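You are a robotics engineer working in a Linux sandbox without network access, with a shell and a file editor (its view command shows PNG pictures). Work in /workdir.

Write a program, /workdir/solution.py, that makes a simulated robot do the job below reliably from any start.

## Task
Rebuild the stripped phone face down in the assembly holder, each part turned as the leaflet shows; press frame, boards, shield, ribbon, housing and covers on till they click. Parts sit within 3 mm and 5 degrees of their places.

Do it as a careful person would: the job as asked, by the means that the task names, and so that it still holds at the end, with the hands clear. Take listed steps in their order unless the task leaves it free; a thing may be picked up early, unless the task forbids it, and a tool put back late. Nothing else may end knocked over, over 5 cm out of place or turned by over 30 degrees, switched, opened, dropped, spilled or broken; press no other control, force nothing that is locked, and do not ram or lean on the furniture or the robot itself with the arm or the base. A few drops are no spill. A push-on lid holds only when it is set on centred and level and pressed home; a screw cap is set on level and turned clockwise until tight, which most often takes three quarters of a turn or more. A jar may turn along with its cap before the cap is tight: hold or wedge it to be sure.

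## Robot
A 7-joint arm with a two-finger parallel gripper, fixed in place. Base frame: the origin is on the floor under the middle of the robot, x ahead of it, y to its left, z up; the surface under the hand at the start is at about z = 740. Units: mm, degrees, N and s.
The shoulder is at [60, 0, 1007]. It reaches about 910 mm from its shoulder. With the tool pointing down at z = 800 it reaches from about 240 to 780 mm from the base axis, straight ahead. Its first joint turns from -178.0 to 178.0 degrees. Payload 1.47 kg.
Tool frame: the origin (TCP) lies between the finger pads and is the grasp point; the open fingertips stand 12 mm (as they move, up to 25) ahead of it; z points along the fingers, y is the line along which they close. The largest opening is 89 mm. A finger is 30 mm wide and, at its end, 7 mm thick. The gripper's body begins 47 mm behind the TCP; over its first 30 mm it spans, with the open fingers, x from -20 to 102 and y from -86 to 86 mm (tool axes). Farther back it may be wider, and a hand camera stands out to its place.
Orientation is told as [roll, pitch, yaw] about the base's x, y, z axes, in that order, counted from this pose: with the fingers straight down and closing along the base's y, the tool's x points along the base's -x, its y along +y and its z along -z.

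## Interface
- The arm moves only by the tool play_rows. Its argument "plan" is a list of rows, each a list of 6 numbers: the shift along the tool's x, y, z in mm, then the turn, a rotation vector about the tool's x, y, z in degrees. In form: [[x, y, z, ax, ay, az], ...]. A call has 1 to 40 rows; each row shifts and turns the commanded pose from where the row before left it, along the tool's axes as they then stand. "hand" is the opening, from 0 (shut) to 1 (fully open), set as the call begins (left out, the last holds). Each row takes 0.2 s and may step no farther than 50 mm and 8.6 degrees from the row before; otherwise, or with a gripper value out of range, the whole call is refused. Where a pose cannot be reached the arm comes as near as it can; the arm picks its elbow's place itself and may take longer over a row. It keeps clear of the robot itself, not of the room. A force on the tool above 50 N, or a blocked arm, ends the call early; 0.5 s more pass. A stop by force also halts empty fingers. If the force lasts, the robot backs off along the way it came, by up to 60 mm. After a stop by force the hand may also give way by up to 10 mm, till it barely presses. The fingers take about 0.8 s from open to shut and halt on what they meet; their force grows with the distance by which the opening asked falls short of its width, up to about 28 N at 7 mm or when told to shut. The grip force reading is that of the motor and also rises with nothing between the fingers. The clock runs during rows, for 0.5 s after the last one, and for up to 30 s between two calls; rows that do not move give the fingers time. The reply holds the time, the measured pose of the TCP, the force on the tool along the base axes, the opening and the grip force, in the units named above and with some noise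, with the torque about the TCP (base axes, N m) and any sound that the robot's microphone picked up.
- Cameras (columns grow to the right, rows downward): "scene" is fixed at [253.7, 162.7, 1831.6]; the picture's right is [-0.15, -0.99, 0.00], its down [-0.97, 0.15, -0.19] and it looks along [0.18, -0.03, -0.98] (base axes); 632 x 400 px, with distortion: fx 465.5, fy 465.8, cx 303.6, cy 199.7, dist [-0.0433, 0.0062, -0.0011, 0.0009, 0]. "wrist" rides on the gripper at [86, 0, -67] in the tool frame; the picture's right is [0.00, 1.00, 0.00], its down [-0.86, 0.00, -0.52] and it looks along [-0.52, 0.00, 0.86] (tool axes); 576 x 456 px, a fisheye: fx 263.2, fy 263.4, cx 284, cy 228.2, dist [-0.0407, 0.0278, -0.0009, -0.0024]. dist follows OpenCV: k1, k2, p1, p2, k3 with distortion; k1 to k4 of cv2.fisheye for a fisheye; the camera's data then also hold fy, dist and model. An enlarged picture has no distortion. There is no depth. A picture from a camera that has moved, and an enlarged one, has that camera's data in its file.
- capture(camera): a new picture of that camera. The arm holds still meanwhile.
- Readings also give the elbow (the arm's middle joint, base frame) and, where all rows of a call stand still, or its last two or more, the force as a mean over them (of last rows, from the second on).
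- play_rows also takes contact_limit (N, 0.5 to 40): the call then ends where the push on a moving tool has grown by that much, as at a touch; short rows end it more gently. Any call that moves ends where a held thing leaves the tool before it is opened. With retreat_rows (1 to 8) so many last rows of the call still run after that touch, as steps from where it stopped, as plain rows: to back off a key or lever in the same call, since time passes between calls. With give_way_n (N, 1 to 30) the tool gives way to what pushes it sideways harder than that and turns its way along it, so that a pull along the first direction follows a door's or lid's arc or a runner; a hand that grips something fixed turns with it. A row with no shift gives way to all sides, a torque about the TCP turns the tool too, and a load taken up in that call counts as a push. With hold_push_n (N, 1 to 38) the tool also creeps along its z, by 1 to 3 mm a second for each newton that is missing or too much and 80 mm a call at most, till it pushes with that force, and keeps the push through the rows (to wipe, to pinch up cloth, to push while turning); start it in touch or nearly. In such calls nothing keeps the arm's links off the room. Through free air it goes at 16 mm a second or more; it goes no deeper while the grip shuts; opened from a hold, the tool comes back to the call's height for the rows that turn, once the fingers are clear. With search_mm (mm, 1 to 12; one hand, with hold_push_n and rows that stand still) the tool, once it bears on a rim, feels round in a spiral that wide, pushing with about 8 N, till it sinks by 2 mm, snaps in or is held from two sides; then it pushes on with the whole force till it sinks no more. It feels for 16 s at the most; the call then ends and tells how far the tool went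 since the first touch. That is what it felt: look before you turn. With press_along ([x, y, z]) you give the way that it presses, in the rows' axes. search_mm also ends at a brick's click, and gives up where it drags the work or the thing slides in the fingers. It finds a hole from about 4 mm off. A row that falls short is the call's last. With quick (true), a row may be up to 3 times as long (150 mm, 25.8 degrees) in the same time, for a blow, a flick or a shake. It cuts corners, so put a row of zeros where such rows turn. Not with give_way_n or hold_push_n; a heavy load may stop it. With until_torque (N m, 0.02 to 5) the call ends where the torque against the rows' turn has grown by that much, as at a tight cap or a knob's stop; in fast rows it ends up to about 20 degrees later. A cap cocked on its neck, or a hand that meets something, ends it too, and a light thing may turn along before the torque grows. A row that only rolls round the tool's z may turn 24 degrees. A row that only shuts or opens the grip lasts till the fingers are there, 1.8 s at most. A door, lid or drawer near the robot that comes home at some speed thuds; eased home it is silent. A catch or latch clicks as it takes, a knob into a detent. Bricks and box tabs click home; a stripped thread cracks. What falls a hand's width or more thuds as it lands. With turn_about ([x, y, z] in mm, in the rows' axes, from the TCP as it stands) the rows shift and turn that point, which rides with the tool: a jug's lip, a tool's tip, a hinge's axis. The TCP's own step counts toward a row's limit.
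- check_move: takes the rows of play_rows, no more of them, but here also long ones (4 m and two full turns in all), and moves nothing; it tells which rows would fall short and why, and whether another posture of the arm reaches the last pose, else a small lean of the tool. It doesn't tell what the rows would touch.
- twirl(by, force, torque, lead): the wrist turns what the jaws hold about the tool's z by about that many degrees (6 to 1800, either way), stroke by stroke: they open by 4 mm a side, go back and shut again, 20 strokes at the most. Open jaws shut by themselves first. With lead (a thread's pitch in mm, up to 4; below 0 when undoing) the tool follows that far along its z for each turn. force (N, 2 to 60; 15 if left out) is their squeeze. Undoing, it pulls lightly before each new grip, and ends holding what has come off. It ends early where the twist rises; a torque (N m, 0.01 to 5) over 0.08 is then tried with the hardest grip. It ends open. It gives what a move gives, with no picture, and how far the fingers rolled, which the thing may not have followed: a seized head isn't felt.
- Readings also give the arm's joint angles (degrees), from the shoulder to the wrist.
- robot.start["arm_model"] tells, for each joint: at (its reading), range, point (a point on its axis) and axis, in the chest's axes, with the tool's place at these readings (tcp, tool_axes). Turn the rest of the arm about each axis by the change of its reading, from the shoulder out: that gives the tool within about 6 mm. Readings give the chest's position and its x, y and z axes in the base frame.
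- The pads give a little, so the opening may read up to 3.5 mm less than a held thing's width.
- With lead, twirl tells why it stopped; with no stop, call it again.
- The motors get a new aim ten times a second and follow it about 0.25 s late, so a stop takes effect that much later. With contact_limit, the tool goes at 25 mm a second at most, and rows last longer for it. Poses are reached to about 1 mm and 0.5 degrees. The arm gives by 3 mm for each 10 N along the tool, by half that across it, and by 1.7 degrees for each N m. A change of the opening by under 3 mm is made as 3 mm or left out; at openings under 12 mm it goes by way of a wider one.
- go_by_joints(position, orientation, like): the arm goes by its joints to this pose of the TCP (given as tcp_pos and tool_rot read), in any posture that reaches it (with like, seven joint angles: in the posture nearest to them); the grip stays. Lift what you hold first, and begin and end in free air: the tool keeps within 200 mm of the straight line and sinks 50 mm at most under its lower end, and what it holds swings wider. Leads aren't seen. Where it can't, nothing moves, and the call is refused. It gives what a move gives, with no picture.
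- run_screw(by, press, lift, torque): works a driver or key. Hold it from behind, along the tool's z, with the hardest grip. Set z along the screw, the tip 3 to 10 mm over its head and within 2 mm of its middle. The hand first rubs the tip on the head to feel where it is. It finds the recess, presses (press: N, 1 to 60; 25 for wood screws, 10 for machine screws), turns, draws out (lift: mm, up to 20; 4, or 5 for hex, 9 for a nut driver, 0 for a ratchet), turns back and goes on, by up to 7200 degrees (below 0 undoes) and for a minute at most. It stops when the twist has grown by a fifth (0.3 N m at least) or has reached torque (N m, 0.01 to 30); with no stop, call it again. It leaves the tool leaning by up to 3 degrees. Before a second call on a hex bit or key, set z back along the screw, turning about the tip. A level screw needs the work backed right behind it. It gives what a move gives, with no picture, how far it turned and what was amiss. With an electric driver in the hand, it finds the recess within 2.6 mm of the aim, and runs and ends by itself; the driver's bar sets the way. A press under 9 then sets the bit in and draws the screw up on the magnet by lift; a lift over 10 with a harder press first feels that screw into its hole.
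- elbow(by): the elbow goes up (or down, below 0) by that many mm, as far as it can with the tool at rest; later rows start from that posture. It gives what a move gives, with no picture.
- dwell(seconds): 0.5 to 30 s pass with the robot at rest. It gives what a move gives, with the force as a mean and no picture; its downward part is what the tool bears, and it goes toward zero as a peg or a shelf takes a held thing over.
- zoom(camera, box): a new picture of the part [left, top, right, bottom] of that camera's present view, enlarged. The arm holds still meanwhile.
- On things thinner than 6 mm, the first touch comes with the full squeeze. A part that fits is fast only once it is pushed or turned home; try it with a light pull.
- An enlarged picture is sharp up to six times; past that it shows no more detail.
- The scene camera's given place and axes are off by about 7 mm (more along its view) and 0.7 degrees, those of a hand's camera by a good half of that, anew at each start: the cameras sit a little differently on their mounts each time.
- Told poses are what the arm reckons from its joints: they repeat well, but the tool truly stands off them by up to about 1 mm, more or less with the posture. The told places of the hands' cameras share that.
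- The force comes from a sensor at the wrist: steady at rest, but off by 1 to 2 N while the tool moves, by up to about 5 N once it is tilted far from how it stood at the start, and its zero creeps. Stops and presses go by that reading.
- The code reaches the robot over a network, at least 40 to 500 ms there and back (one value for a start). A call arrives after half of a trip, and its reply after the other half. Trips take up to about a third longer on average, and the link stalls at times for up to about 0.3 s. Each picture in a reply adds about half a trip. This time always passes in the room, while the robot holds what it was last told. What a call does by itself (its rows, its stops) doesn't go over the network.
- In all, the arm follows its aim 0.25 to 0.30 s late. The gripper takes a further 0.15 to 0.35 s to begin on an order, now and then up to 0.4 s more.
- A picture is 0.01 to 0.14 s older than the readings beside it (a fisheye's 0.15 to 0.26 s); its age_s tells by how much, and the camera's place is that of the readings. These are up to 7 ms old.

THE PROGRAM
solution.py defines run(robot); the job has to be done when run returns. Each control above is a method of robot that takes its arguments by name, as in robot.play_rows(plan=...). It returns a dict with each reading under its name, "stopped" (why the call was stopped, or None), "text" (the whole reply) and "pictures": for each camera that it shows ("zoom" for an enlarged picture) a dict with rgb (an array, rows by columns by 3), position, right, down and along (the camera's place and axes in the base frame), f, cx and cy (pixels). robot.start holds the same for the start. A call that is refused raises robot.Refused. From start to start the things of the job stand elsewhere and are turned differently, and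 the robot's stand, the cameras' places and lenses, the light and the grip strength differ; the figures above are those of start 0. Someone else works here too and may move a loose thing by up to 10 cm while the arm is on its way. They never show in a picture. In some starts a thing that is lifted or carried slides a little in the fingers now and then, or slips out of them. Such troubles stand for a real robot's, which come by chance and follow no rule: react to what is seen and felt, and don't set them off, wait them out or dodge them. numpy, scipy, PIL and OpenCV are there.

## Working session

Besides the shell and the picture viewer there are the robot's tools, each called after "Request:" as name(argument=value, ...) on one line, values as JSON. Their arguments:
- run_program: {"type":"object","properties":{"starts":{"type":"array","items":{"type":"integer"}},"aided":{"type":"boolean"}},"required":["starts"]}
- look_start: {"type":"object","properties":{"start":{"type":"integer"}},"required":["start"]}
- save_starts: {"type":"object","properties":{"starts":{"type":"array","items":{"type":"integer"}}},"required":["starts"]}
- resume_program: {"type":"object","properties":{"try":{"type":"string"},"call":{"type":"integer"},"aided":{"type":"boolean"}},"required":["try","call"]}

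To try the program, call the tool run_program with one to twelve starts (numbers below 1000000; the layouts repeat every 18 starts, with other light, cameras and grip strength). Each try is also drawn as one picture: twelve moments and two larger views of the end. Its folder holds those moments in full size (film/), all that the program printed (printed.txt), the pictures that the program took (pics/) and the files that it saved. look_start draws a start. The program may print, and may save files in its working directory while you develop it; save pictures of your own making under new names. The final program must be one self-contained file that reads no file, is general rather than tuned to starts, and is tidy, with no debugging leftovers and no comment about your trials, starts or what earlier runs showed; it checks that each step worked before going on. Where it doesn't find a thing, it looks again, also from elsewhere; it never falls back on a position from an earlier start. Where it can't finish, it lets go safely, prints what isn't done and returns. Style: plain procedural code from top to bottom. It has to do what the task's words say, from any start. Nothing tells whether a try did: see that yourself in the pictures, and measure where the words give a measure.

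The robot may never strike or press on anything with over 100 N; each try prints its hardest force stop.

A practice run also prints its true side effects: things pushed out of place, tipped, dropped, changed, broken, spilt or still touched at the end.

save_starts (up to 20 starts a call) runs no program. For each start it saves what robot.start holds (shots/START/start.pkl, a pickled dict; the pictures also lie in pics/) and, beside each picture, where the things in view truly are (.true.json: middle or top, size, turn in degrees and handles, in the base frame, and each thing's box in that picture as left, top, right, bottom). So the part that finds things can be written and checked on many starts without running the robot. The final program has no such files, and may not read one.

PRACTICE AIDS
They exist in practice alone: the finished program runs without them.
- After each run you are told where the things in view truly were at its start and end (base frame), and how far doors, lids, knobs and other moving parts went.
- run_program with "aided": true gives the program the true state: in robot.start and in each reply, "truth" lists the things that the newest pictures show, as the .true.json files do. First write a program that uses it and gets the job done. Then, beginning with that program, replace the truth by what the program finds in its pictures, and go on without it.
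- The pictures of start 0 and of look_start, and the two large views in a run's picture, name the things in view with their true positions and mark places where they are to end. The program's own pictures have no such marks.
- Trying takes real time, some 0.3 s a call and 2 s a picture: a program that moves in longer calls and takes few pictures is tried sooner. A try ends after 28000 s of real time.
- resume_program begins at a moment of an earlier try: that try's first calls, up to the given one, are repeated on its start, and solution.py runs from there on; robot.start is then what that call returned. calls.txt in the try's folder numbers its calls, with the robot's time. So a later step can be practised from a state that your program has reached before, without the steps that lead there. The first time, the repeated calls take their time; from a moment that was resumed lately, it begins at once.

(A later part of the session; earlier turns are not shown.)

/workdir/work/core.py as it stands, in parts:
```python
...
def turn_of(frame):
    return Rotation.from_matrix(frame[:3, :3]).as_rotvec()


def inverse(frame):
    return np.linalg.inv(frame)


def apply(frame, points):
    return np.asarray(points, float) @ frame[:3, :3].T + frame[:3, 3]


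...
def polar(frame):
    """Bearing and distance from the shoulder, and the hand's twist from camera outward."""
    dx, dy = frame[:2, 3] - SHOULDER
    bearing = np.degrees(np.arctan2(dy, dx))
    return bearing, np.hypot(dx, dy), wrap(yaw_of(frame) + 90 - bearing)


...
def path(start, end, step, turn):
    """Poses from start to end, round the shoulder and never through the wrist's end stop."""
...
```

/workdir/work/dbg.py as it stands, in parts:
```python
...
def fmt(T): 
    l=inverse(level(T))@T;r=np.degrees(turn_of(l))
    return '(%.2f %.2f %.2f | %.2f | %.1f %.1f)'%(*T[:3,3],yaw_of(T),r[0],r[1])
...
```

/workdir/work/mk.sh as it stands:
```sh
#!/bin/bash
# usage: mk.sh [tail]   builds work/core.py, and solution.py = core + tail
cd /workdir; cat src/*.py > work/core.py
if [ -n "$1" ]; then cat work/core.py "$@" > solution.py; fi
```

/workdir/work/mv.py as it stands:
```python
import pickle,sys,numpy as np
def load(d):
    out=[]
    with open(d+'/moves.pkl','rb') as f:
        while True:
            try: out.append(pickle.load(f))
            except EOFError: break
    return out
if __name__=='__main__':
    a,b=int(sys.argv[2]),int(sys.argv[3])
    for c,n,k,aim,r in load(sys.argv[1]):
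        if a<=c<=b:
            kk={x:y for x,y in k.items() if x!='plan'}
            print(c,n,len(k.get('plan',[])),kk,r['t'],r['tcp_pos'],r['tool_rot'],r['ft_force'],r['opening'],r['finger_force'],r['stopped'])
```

View /workdir/start0/pics/000_scene.png

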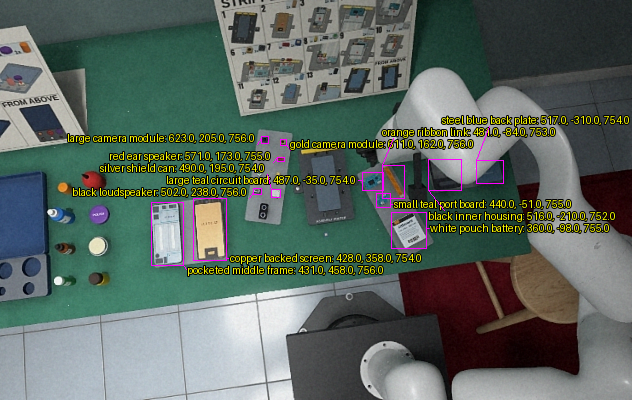

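View /workdir/work/leaf.png

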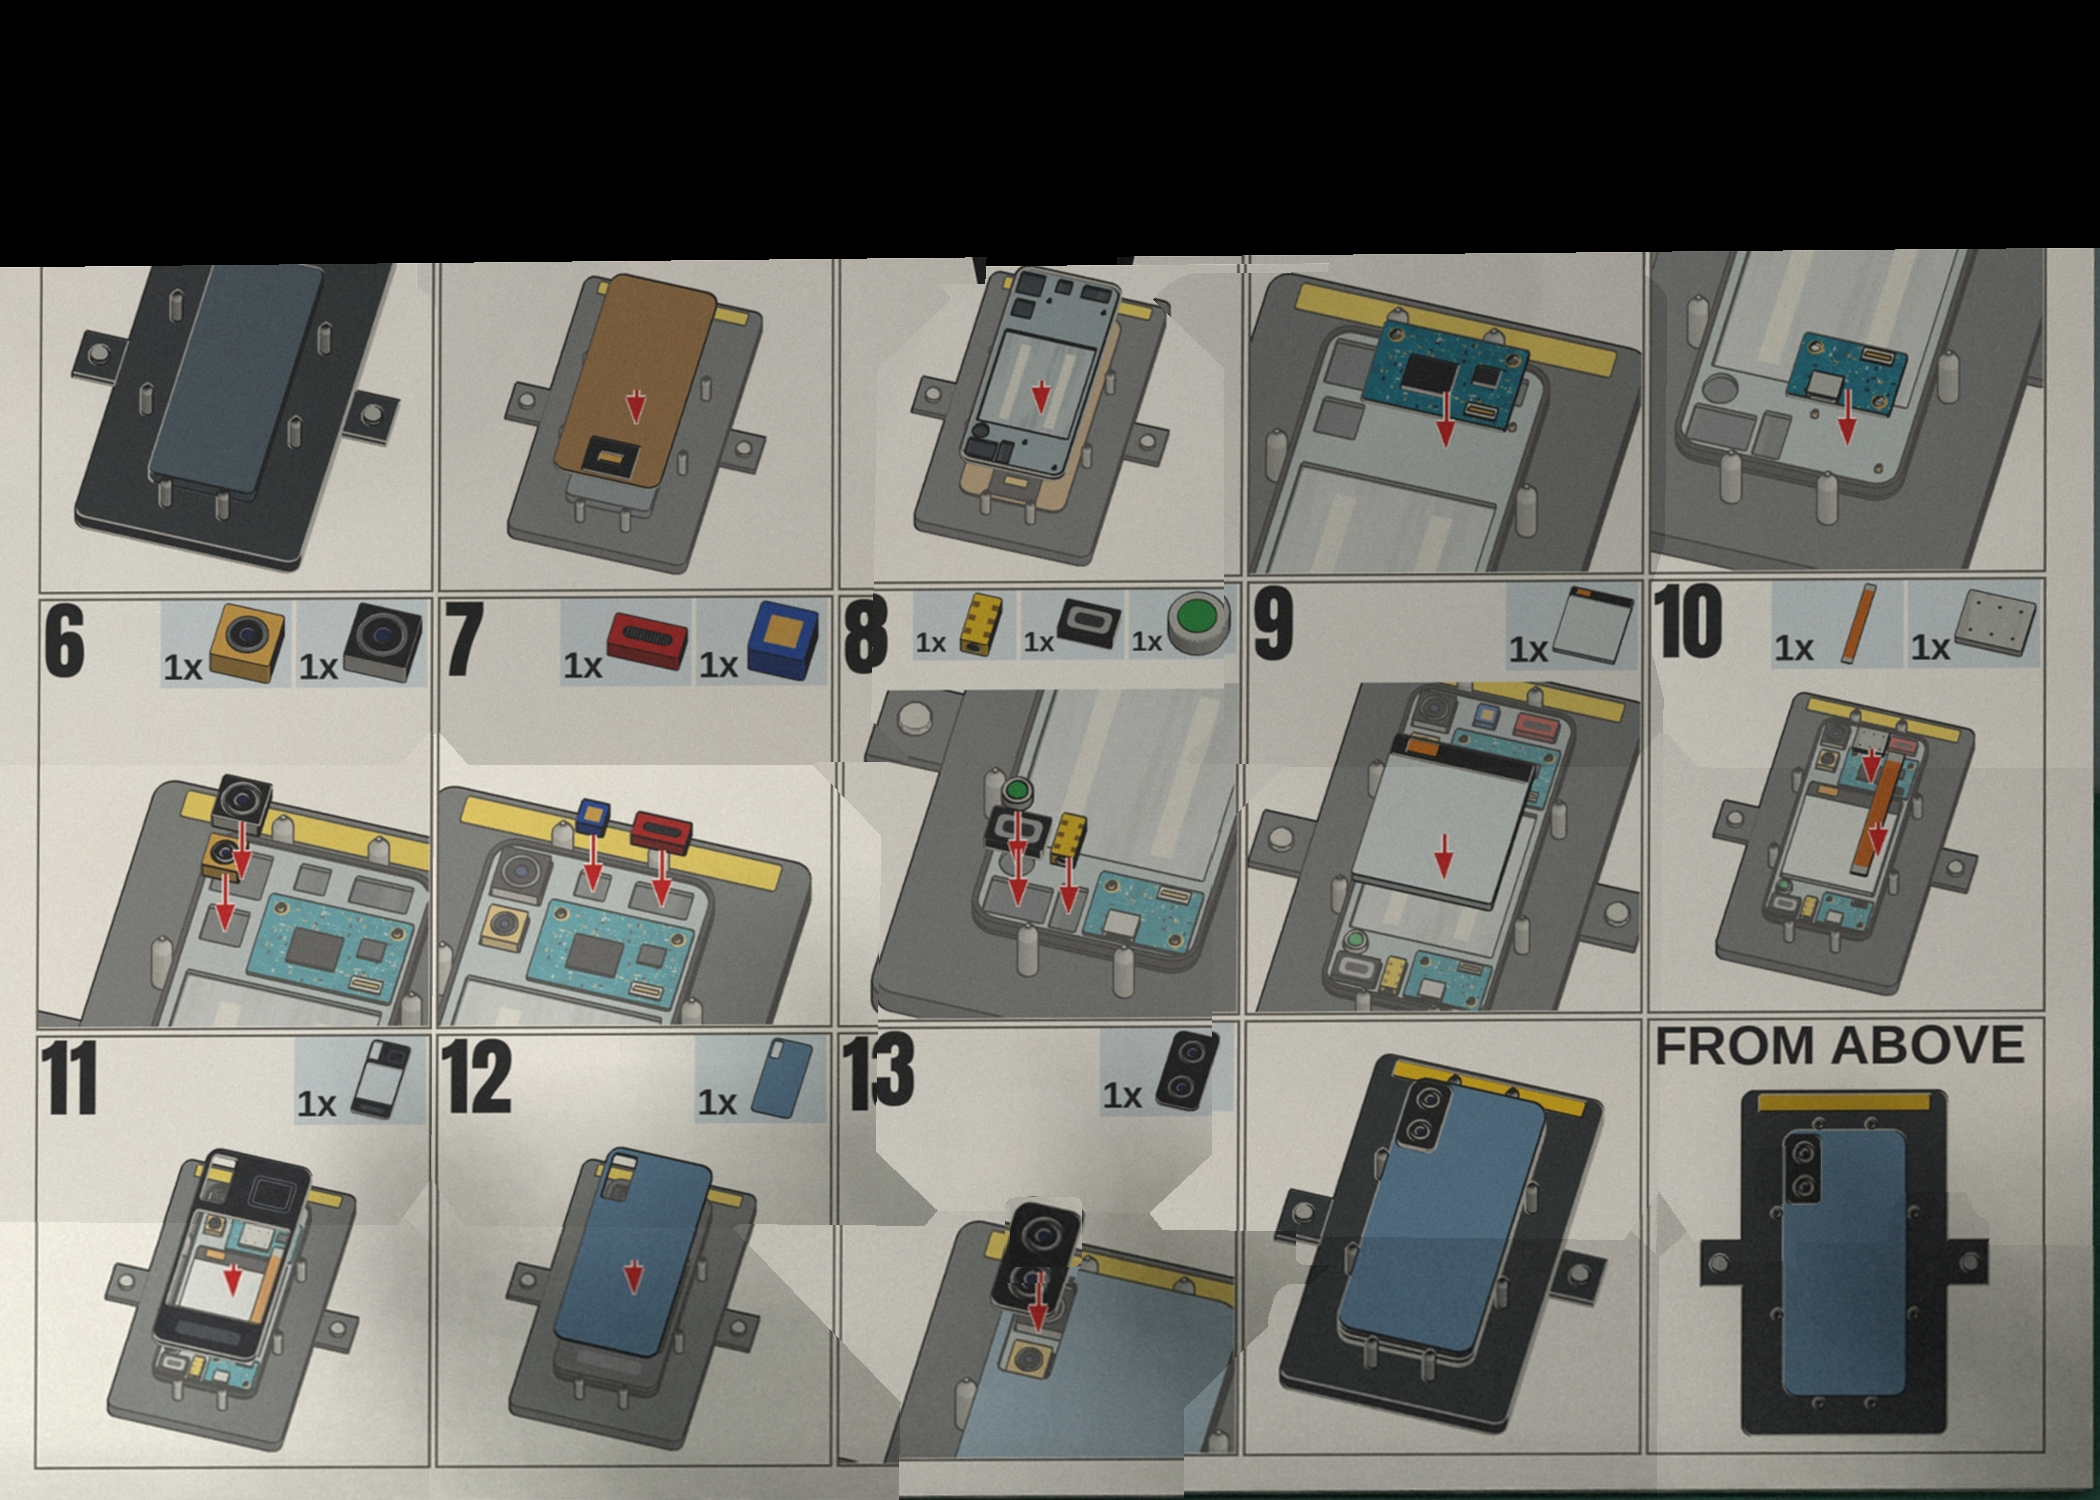

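```bash
cd /workdir && work/mk.sh && cat > work/v7.py <<'EOF'
import sys;sys.path.insert(0,'/workdir/work')
from dbg import *
mount,out=pickle.load(open('/workdir/runs/023_start0/dead.pkl','rb'))
st=pickle.load(open('/workdir/runs/022_start0/job_battery.pkl','rb'))
print('nominal',fmt(st['nominal']));print(st['nominal'])
N=np.eye(4);N[:3,3]=(0,86,67)
for name,g,h0,h,aim,vs in out:
    t=vs[-1]['told']
    d=t[:3,3]-apply(h,[0,86,67])
    rel=inverse(h)@t
    r=np.degrees(turn_of(rel@inverse(st['nominal'])))
    print(name[:6],fmt(h),np.array(polar(h)),'d base',d,'d hand',h[:3,:3].T@d,'rot',r, 'aim-h',aim[:3,3]-h[:3,3])
EOF
python3 work/v7.py; python3 - <<'EOF'
import json,glob,numpy as np
for s in range(18):
    f=glob.glob(f'/workdir/shots/{s}/**/*scene*.true.json',recursive=True)[0]
    d=json.load(open(f))
    th={t['name']:t for t in d['things']}
    if s==0: print(list(th)); print(d['things'][0])
    print(s,[(n[:14],round(t['yaw'])) for n,t in th.items() if 'rest' in n or 'holder' in n or 'jack' in n or 'motor' in n or 'selfie' in n])
EOF
```

```text
nominal (0.70 86.58 66.65 | 0.04 | 148.8 -0.0)
[[ 1.   -0.    0.    0.7 ]
 [ 0.   -0.86 -0.52 86.58]
 [ 0.    0.52 -0.86 66.65]
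 [ 0.    0.    0.    1.  ]]
gold c (612.20 162.20 820.90 | -23.70 | 0.1 -0.0) [ 16.37 575.53  49.93] d base [-0.62  0.76 -0.45] d hand [-0.87  0.45 -0.45] rot [ 0.15  0.12 -0.09] aim-h [0.59 0.49 0.1 ]
gold c (612.20 162.60 806.30 | -93.70 | -0.0 0.3) [ 16.41 575.64 -20.11] d base [-0.9  0.9 -0.4] d hand [-0.84 -0.95 -0.4 ] rot [ 0.05  0.25 -0.02] aim-h [ 0.59  0.09 -0.3 ]
large  (488.00 -33.90 820.90 | -44.80 | 0.1 0.2) [ -4.53 429.34  49.73] d base [-0.68  0.82 -0.45] d hand [-1.06  0.1  -0.45] rot [ 0.08  0.19 -0.06] aim-h [ 0.19 -0.07  0.1 ]
large  (487.40 -34.00 805.60 | -114.50 | 0.1 0.1) [ -4.55 428.75 -19.95] d base [-0.8   0.82 -0.25] d hand [-0.41 -1.07 -0.25] rot [-0.04  0.2  -0.1 ] aim-h [0.79 0.03 0.4 ]
ear sp (571.10 174.90 821.30 | -21.40 | -0.0 0.1) [ 18.89 540.2   49.71] d base [-0.59  0.67 -0.4 ] d hand [-0.79  0.41 -0.4 ] rot [ 0.12  0.13 -0.03] aim-h [ 0.18  0.1  -0.3 ]
ear sp (571.70 174.90 806.30 | -91.10 | -0.1 0.1) [ 18.87 540.77 -19.97] d base [-0.8   0.67 -0.45] d hand [-0.65 -0.81 -0.45] rot [ 0.03  0.21 -0.06] aim-h [-0.42  0.1  -0.3 ]
batter (358.10 -97.40 820.20 | -58.50 | 0.3 0.1) [-18.09 313.61  49.59] d base [-0.99  0.75 -0.45] d hand [-1.15 -0.45 -0.45] rot [ 0.08  0.21 -0.01] aim-h [0.3  0.02 0.8 ]
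batter (357.60 -97.20 805.60 | -128.40 | 0.1 0.4) [-18.09 313.07 -20.31] d base [-1.22  0.91 -0.55] d hand [ 0.04 -1.52 -0.55] rot [-0.02  0.17 -0.02] aim-h [ 0.8  -0.18  0.4 ]
gold c (612.40 162.30 821.00 | -24.00 | 0.2 0.0) [ 16.37 575.75  49.63] d base [-0.58  0.55 -0.3 ] d hand [-0.76  0.26 -0.3 ] rot [ 0.07  0.17 -0.05] aim-h [0.44 0.39 0.  ]
gold c (613.00 162.10 806.50 | -93.60 | 0.1 0.2) [ 16.34 576.27 -19.94] d base [-0.7   0.93 -0.75] d hand [-0.88 -0.76 -0.75] rot [-0.02  0.25 -0.02] aim-h [-0.16  0.59 -0.5 ]
large  (487.60 -34.10 821.00 | -44.80 | 0.3 -0.1) [ -4.56 428.96  49.76] d base [-0.57  0.94 -0.75] d hand [-1.07  0.27 -0.75] rot [ 0.08  0.19 -0.07] aim-h [0.56 0.08 0.  ]
large  (487.70 -34.00 805.90 | -114.30 | -0.0 0.1) [ -4.55 429.05 -19.75] d base [-0.83  0.6  -0.5 ] d hand [-0.2 -1.  -0.5] rot [ 0.02  0.22 -0.07] aim-h [ 0.46 -0.02  0.1 ]
['copper backed screen', 'large camera module', 'gold camera module', 'blue selfie camera', 'red ear speaker', 'round vibration motor', 'black loudspeaker', 'yellow headphone jack', 'white pouch battery', 'pocketed middle frame', 'large teal circuit board', 'small teal port board', 'silver shield can', 'orange ribbon link', 'black inner housing', 'steel blue back plate']
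{'name': 'copper backed screen', 'centre': [428.0, 358.0, 754.0], 'size': [66.0, 142.0, 2.0], 'yaw': -92.0, 'tilt': 0, 'foot_top_z': [753.0, 755.0], 'box': [193, 198, 226, 260]}
0 [('blue selfie ca', 2), ('round vibratio', -105), ('yellow headpho', -105)]
1 [('blue selfie ca', -85), ('round vibratio', -76), ('yellow headpho', -76)]
2 [('round vibratio', -94), ('yellow headpho', -94)]
3 [('blue selfie ca', -96), ('round vibratio', -43), ('yellow headpho', -43)]
4 [('yellow headpho', -31), ('small parts re', -31)]
5 [('round vibratio', -46), ('yellow headpho', -46)]
6 [('blue selfie ca', 46), ('small parts re', -56)]
7 [('blue selfie ca', 84), ('yellow headpho', -83)]
8 [('round vibratio', -63), ('yellow headpho', -63)]
9 [('yellow headpho', -44), ('small parts re', -44)]
10 [('yellow headpho', -46), ('small parts re', -46)]
11 [('yellow headpho', -95)]
12 [('yellow headpho', -43), ('circuit rest', -51)]
13 [('blue selfie ca', 152), ('round vibratio', -43), ('yellow headpho', -43)]
14 [('yellow headpho', -94), ('small parts re', -94)]
15 [('round vibratio', -48), ('yellow headpho', -48)]
16 [('round vibratio', -92), ('yellow headpho', -92)]
17 [('blue selfie ca', -157), ('round vibratio', -93), ('yellow headpho', -93)]
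```

```bash
cd /workdir && python3 - <<'EOF'
import json,glob,numpy as np
seen={}
for s in range(18):
  for f in glob.glob(f'/workdir/shots/{s}/**/*.true.json',recursive=True):
    d=json.load(open(f))
    for t in d['things']: seen.setdefault(t['name'],t)
    if s==0: print([k for k in d if k!='things'])
for n,t in seen.items(): print(n,{k:v for k,v in t.items() if k not in('name','box')})
EOF
tail -25 runs/022_start0/log.txt; python3 - <<'EOF'
import sys;sys.path.insert(0,'/workdir/work')
from mv import load
m=load('/workdir/runs/022_start0')
for c,n,k,aim,r in m:
    if 'snap' in r['text'] or r['stopped'] and 'left' in r['stopped']: print(c,list(r.keys()));print(r['text'])
m=load('/workdir/runs/021_start0')
for c,n,k,aim,r in m:
    if 'snap' in r['text']: print(c,{a:b for a,b in r.items() if a!='text'});break
EOF
```

```text
['time_s']
['time_s']
copper backed screen {'centre': [428.0, 358.0, 754.0], 'size': [66.0, 142.0, 2.0], 'yaw': -92.0, 'tilt': 0, 'foot_top_z': [753.0, 755.0]}
large camera module {'centre': [623.0, 205.0, 756.0], 'size': [14.0, 14.0, 6.0], 'yaw': -105.0, 'tilt': 0, 'foot_top_z': [753.0, 759.0]}
gold camera module {'centre': [611.0, 162.0, 756.0], 'size': [11.0, 11.0, 6.0], 'yaw': -105.0, 'tilt': 0, 'foot_top_z': [753.0, 759.0]}
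blue selfie camera {'centre': [378.0, 92.0, 743.0], 'size': [8.0, 8.0, 5.0], 'yaw': 2.0, 'tilt': 0, 'foot_top_z': [740.0, 745.0]}
red ear speaker {'centre': [571.0, 173.0, 755.0], 'size': [16.0, 8.0, 5.0], 'yaw': -105.0, 'tilt': 0, 'foot_top_z': [753.0, 758.0]}
round vibration motor {'centre': [542.0, 227.0, 755.0], 'size': [9.0, 9.0, 5.0], 'yaw': -105.0, 'tilt': 0, 'foot_top_z': [753.0, 758.0]}
black loudspeaker {'centre': [502.0, 238.0, 756.0], 'size': [17.0, 11.0, 5.0], 'yaw': -105.0, 'tilt': 0, 'foot_top_z': [753.0, 758.0]}
yellow headphone jack {'centre': [530.0, 184.0, 756.0], 'size': [7.0, 14.0, 5.0], 'yaw': -105.0, 'tilt': 0, 'foot_top_z': [753.0, 758.0]}
white pouch battery {'centre': [360.0, -98.0, 755.0], 'size': [56.0, 66.0, 5.0], 'yaw': -71.0, 'tilt': 0, 'foot_top_z': [753.0, 758.0]}
pocketed middle frame {'centre': [431.0, 458.0, 756.0], 'size': [66.0, 142.0, 6.0], 'yaw': -92.0, 'tilt': 0, 'foot_top_z': [753.0, 759.0]}
large teal circuit board {'centre': [487.0, -35.0, 754.0], 'size': [42.0, 27.0, 2.0], 'yaw': -71.0, 'tilt': 0, 'foot_top_z': [753.0, 755.0]}
small teal port board {'centre': [440.0, -51.0, 755.0], 'size': [30.0, 21.0, 4.0], 'yaw': -71.0, 'tilt': 0, 'foot_top_z': [753.0, 757.0]}
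silver shield can {'centre': [490.0, 195.0, 754.0], 'size': [19.0, 16.0, 3.0], 'yaw': -105.0, 'tilt': 0, 'foot_top_z': [753.0, 756.0]}
orange ribbon link {'centre': [481.0, -84.0, 753.0], 'size': [10.0, 87.0, 2.0], 'yaw': -71.0, 'tilt': 0, 'foot_top_z': [752.0, 754.0]}
black inner housing {'centre': [516.0, -210.0, 752.0], 'size': [66.0, 142.0, 5.0], 'yaw': -89.0, 'tilt': 0, 'foot_top_z': [749.0, 754.0]}
steel blue back plate {'centre': [517.0, -310.0, 754.0], 'size': [66.0, 142.0, 1.0], 'yaw': -89.0, 'tilt': 0, 'foot_top_z': [753.0, 754.0]}
twin lens cover {'centre': [289.0, 218.0, 755.0], 'size': [19.0, 37.0, 3.0], 'yaw': -94.0, 'tilt': 0, 'foot_top_z': [753.0, 756.0]}
small parts rest {'centre': [328.0, 403.0, 746.0], 'size': [84.0, 226.0, 13.0], 'yaw': -31.0, 'tilt': 0, 'foot_top_z': [740.0, 753.0]}
yellow port brush {'centre': [347.0, 615.0, 770.0], 'size': [28.0, 28.0, 60.0], 'yaw': -90.0, 'tilt': 0, 'foot_top_z': [740.0, 800.0]}
circuit rest {'centre': [610.0, 245.0, 746.0], 'size': [84.0, 226.0, 13.0], 'yaw': -51.0, 'tilt': 0, 'foot_top_z': [740.0, 753.0]}
 106   847 spot shield 0.60 (490.12 196.94 756.00 | -105.06 | 0.0 0.0)
 106   847 sight shield 0.78 (490.09 196.94 755.99 | -105.57 | -0.3 0.6) #25
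 112   860 settle 4 [-0.13 -0.09 -0.1   0.13]
 113   862 gripped 19.20 28.20 [0.8, -0.9, 0.5] (-1.48 -2.50 -22.01 | 0.00 | 0.0 0.0)
 114   862 held shield 0.40 0.90 (-1.38 -3.17 -22.27 | -0.12 | 0.0 -1.3) #26
 116   864 TEXT ['stopped in row 3: the held thing left the tool; the commanded pose is now the measured one']
 117   866 held shield 0.03 0.40 (-3.46 2.66 -22.22 | -1.15 | -1.2 6.5) #27
 119   870 spot shield 0.39 (491.25 193.64 755.99 | -105.57 | 0.0 0.0)
 121   875 spot shield 0.15 (492.71 199.62 755.99 | -106.07 | 0.0 0.0)
 121   875 sight shield 0.23 (494.00 198.53 761.28 | -111.90 | -9.0 9.1) #28
 141   898 guesses shield [(0.86, 496.0, 218.0, -108), (0.68, 272.0, 206.0, -88), (0.59, 272.0, 109.0, -88)]
 143   913 spot shield 0.56 (499.61 219.42 756.00 | -105.96 | 0.0 0.0)
 145   917 spot shield 0.33 (501.58 214.35 756.00 | -107.21 | 0.0 0.0)
 145   917 sight shield 0.94 (496.21 214.95 747.80 | -106.40 | -0.2 -0.3) #29
 150   928 spot shield 0.68 (496.16 214.76 747.80 | -106.40 | 0.0 0.0)
 152   933 spot shield 0.66 (496.44 215.02 747.80 | -106.77 | 0.0 0.0)
 152   933 sight shield 0.92 (496.41 214.84 747.96 | -106.29 | -0.4 -0.2) #30
 155   939 Traceback (most recent call last):
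  File "solution.py", line 1063, in run
    mount(job, stage); snapshot(job, stage.part.name)
    ~~~~~^^^^^^^^^^^^
  File "solution.py", line 995, in mount
    raise Trouble("lost " + name)
<run_path>.Trouble: lost shield

116 ['stopped', 'text', 't', 'tcp_pos', 'tool_rot', 'ft_force', 'wrist_torque', 'opening', 'finger_force', 'joint angles', 'elbow', "joints allow a turn about the tool's z of", 'chest position', 'chest axes', 'stopped in row 3']
t: 865.6
tcp_pos: [493.7, 188.8, 812.3]
tool_rot: [-0.3, 0.1, 164.7]
ft_force: [0.2, -1.3, 0.6]
wrist_torque: [0.19, 0.05, -0.03]
opening: 6.6
finger_force: 0.0
joint angles: [24.6, 14.0, -1.1, 127.4, 0.7, 38.3, 38.2]
elbow: [171.1, 49.9, 1279.1]
joints allow a turn about the tool's z of: [180.0, -250.0]
chest position: [-0.1, -0.1, 1006.9]
chest axes: [[1.0, 0.0, 0.0], [0.0, 1.0, 0.0], [0.0, 0.0, 1.0]]
stopped in row 3: the held thing left the tool; the commanded pose is now the measured one
11 {'stopped': "stopped in row 13: the force on the tool changed by as much as was asked; the commanded pose now lies on the row's line, as far along as the tool got", 't': 213.2, 'tcp_pos': [497.3, 75.5, 785.7], 'tool_rot': [0.1, 0.0, 179.6], 'ft_force': [-0.8, -0.9, 3.2], 'wrist_torque': [0.1, 0.04, 0.0], 'opening': 0.0, 'finger_force': 21.8, 'joint angles': [11.9, 13.4, -2.0, 134.2, 0.8, 32.5, 9.6], 'elbow': [177.0, 23.0, 1279.9], "joints allow a turn about the tool's z of": [210.0, -230.0], 'chest position': [-0.2, -0.1, 1006.9], 'chest axes': [[1.0, 0.0, 0.0001], [0.0, 1.0, 0.0], [-0.0001, 0.0, 1.0]], 'heard': 'snap', 'stopped in row 13': "the force on the tool changed by as much as was asked; the commanded pose now lies on the row's line, as far along as the tool got"}
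```

```bash
cd /workdir && grep -h -E "placed|pressed|press |touch|down|base |held " runs/020_start0/log.txt runs/021_start0/log.txt runs/022_start0/log.txt | cut -c1-150
```

```text
  11    83 held screen 0.38 0.99 (-1.03 -0.23 -15.91 | -0.07 | -0.1 0.1) #2
  14    90 held screen 0.37 0.97 (-1.13 -0.28 -15.56 | -0.09 | -0.2 0.0) #3
  15    90 base assembly holder 0.90 (0.18 -0.10 -0.38 | 0.02 | -0.1 -0.1) #4
  18    98 down True (0.01 0.04 0.62 | -0.02 | 0.0 0.0) [0.4, -0.5, 0.4]
  19    98 held screen 0.33 0.92 (-1.32 -0.19 -15.38 | -0.06 | -0.1 0.0) #5
  25   112 placed screen (0.04 -0.23 0.35 | 0.06 | 0.2 0.2)
  34   132 held frame 0.32 0.84 (-1.06 -0.46 -14.48 | -0.01 | 0.1 0.5) #8
  37   139 held frame 0.20 0.83 (-1.19 -0.36 -14.04 | -0.00 | 0.1 0.4) #9
  38   139 base assembly holder 0.86 (-0.03 -0.01 -0.22 | -0.00 | -0.1 -0.0) #10
  40   145 down True (0.01 0.34 2.38 | -0.01 | 0.1 0.6) [0.0, -0.4, 0.5]
  41   145 held frame 0.21 0.83 (-1.35 -0.67 -14.38 | 0.00 | 0.2 0.4) #11
  47   159 placed frame (0.14 -0.08 1.65 | -0.02 | 0.0 -0.1)
  50   166 touch 786.90 790.05
  51   169 press -3.25 [-0.1, -0.2, 1.5]
  52   171 press -3.25 [-0.1, -0.4, 1.6]
  53   173 press -3.25 [-0.1, -0.5, 1.7]
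  54   175 press -3.25 [-0.1, -0.8, 1.9]
  59   186 pressed frame (-0.03 0.01 1.50 | -0.05 | -0.2 -0.1)
   4   195 placed frame (0.03 0.09 0.89 | -0.06 | -0.2 -0.1)
   7   202 touch -2.69
   8   204 press 6 -2.79 [0.1, -0.6, 1.2]
   9   207 press 10 -2.79 [0.1, -0.9, 2.3]
  10   210 press 15 -2.79 [-0.4, -0.6, 2.9]
  11   213 press 20 -3.99 [-0.8, -0.9, 3.2]
  12   217 press 26 -3.99 [-1.3, -1.1, 4.0]
  13   222 press 34 -4.09 [-1.6, -1.0, 5.2]
  18   232 pressed frame (-0.36 0.20 0.05 | -0.06 | -0.1 0.0)
  27   250 held large board 0.63 0.93 (-1.36 -6.22 -21.68 | -0.07 | -0.6 0.2) #4
  30   256 held large board 0.58 1.00 (-1.23 -6.30 -21.47 | -0.10 | -0.4 0.2) #5
  31   256 base frame 0.85 (-0.24 0.08 -0.20 | 0.00 | -0.0 -0.0) #6
  37   268 down True (0.16 0.15 2.41 | 0.05 | -0.3 0.2) [0.5, -1.0, 1.0]
  38   268 held large board 0.62 0.91 (-1.46 -6.48 -21.48 | -0.12 | -0.4 0.3) #7
  44   281 placed large board (0.08 0.09 1.20 | 0.03 | -0.2 -0.1)
  47   288 touch 1.09
  48   290 press 6 0.99 [-0.2, -0.8, 1.4]
  49   292 press 10 0.99 [-0.6, -1.0, 2.0]
  50   295 press 15 0.89 [-0.8, -1.0, 2.7]
  51   298 press 20 -0.11 [-1.6, -1.2, 3.3]
  52   302 press 26 -0.11 [-3.0, -1.0, 5.4]
  53   307 press 34 -0.21 [-3.6, -1.2, 7.0]
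  58   318 pressed large board (0.01 -0.19 -0.40 | 0.16 | -0.5 -0.2)
  78   358 held small board 0.57 0.77 (-1.55 0.45 -21.73 | -0.10 | -0.4 -0.2) #12
  81   363 held small board 0.56 0.93 (-1.00 -0.30 -21.47 | 0.17 | -0.5 -0.6) #13
  82   363 base frame 0.92 (0.17 -0.18 -0.12 | 0.01 | 0.0 -0.0) #14
  86   372 down True (0.12 -0.11 3.49 | 0.01 | -0.5 -0.5) [0.2, -0.5, 0.9]
  87   372 held small board 0.54 0.86 (-1.55 0.02 -21.51 | 0.00 | -0.4 -0.3) #15
  93   385 placed small board (0.24 -0.50 0.54 | -0.48 | -0.9 0.9)
  96   390 touch 6.00
  97   393 press 6 4.50 [2.9, -1.1, 0.6]
  98   395 press 10 3.70 [3.4, -1.2, 2.2]
  99   398 press 15 3.50 [1.9, -1.6, 3.8]
 100   402 press 20 2.50 [3.2, -1.7, 2.8]
 101   406 press 26 2.60 [2.7, -1.5, 3.3]
 102   410 press 34 2.50 [3.1, -1.2, 2.8]
 107   420 pressed small board (0.14 0.05 0.42 | 0.05 | 0.2 -0.4)
 116   437 held gold camera 0.77 0.81 (-1.06 -6.29 -22.18 | 0.30 | -0.4 -0.5) #19
 119   442 held gold camera 0.71 0.76 (-1.61 -5.81 -22.18 | 0.37 | 0.0 -0.3) #20
 120   442 base frame 0.82 (0.05 -0.04 0.18 | -0.02 | 0.0 -0.0) #21
 123   449 down True (-0.21 0.50 0.80 | -0.27 | 0.2 -0.0) [0.4, -0.9, 0.9]
 124   449 held gold camera 0.65 0.72 (-1.24 -5.45 -22.13 | 0.26 | -0.1 -0.4) #22
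 130   463 placed gold camera (-0.28 0.17 0.42 | -0.67 | 0.9 0.9)
 146   495 held large camera 0.07 0.84 (-1.20 4.37 -21.40 | 0.29 | 0.1 0.2) #26
 149   500 held large camera 0.36 0.82 (-1.23 4.84 -21.29 | 0.22 | 0.4 0.3) #27
 150   500 base frame 0.79 (0.02 0.10 0.03 | 0.03 | -0.0 0.0) #28
 152   505 down True (0.03 0.05 1.63 | -0.16 | 0.5 0.5) [0.0, -0.9, 1.1]
 153   505 held large camera 0.38 0.82 (-1.37 4.80 -20.99 | 0.18 | 0.4 0.1) #29
 159   518 placed large camera (0.77 -0.08 -0.01 | -0.98 | -0.1 0.1)
 176   553 held ear speaker 0.66 0.77 (-0.98 7.16 -21.82 | 0.31 | -0.4 -0.3) #33
 179   558 held ear speaker 0.81 0.77 (-1.19 7.31 -21.81 | 0.26 | -0.2 -0.3) #34
 180   558 base frame 0.57 (-0.59 -0.23 -0.07 | -0.15 | 0.0 -0.1) #35
 183   565 down True (-0.31 -0.07 3.56 | 0.06 | 0.0 -0.1) [0.7, -0.5, 0.9]
 184   565 held ear speaker 0.84 0.73 (-1.31 7.37 -21.61 | 0.23 | -0.1 -0.3) #36
 190   578 placed ear speaker (0.21 -0.09 0.48 | -0.15 | -0.5 -0.1)
 208   615 held selfie camera 0.63 0.82 (-1.37 7.69 -21.49 | 0.71 | -0.8 -0.2) #40
 211   620 held selfie camera 0.69 0.85 (-1.83 7.39 -21.49 | -0.10 | 0.4 -0.5) #41
 212   620 base frame 0.71 (0.16 -0.10 -0.03 | -0.04 | -0.0 -0.0) #42
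 216   629 down True (-0.04 0.10 3.05 | -0.30 | 0.7 -0.2) [0.2, -1.1, 1.6]
 217   629 held selfie camera 0.75 0.75 (-1.70 7.57 -21.57 | 0.02 | 1.5 -1.3) #43
 223   642 placed selfie camera (0.54 -0.25 0.71 | -0.04 | 0.3 -0.4)
   9   660 held vibration motor 0.36 0.78 (-1.53 -0.78 -21.93 | -0.02 | 1.3 -1.3) #2
  12   665 held vibration motor 0.37 0.87 (-1.33 -0.89 -21.71 | 0.00 | 0.7 0.5) #3
  13   665 base frame 0.93 (0.21 -0.03 0.13 | -0.17 | -0.0 -0.1) #4
  17   674 down True (-0.21 0.59 1.55 | -0.18 | 0.9 0.7) [0.1, -1.1, 1.2]
  18   674 held vibration motor 0.42 0.87 (-1.14 -1.58 -22.11 | -0.01 | 1.7 0.0) #5
  24   688 placed vibration motor (-0.15 0.21 0.33 | 4.24 | -2.6 -0.1)
  32   704 held loudspeaker 0.50 0.79 (-1.16 -9.29 -21.64 | -0.23 | -1.2 -1.6) #8
  35   710 held loudspeaker 0.51 0.81 (-1.58 -9.47 -21.73 | -0.31 | -1.2 -1.5) #9
  36   710 base frame 0.89 (-0.43 -0.34 -0.09 | -0.23 | -0.0 -0.1) #10
  40   718 down True (-0.14 0.48 1.66 | 0.07 | -1.1 -1.4) [-0.3, -1.4, 1.6]
  41   718 held loudspeaker 0.42 0.75 (-1.58 -9.29 -21.65 | -0.87 | -1.3 -1.2) #11
  47   732 placed loudspeaker (-0.34 0.34 1.38 | -0.74 | 5.5 0.2)
  55   748 held headphone jack 0.24 0.91 (-1.57 -4.96 -21.23 | 0.17 | 0.0 -1.3) #14
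  58   753 held headphone jack 0.31 0.85 (-1.28 -4.61 -21.33 | -1.52 | 0.3 0.0) #15
  59   753 base frame 0.93 (-0.33 -0.20 -0.03 | -0.25 | -0.0 -0.1) #16
  63   761 down True (-0.12 0.36 5.71 | -0.32 | 0.6 -0.1) [0.2, -1.4, 1.3]
  64   761 held headphone jack 0.32 0.94 (-1.42 -4.37 -21.18 | -2.24 | 0.4 1.1) #17
  70   776 placed headphone jack (-0.19 -0.62 0.73 | 0.64 | 0.0 -1.8)
  84   804 held battery 0.42 0.99 (-1.50 -4.83 -19.06 | -0.29 | -0.2 -0.1) #20
  87   810 held battery 0.56 0.98 (-1.48 -5.28 -19.13 | -0.34 | -0.3 -0.0) #21
  88   810 base frame 0.81 (0.41 -0.49 -0.49 | -0.31 | -0.0 -0.0) #22
  95   824 down True (-0.21 0.13 1.61 | -0.09 | -0.2 -0.0) [0.0, -0.9, 1.1]
  96   824 held battery 0.48 0.96 (-1.25 -5.16 -19.00 | -0.26 | -0.4 -0.1) #23
 102   838 placed battery (0.53 -0.47 -0.49 | -0.23 | -0.5 -0.1)
 114   862 held shield 0.40 0.90 (-1.38 -3.17 -22.27 | -0.12 | 0.0 -1.3) #26
 116   864 TEXT ['stopped in row 3: the held thing left the tool; the commanded pose is now the measured one']
 117   866 held shield 0.03 0.40 (-3.46 2.66 -22.22 | -1.15 | -1.2 6.5) #27
```

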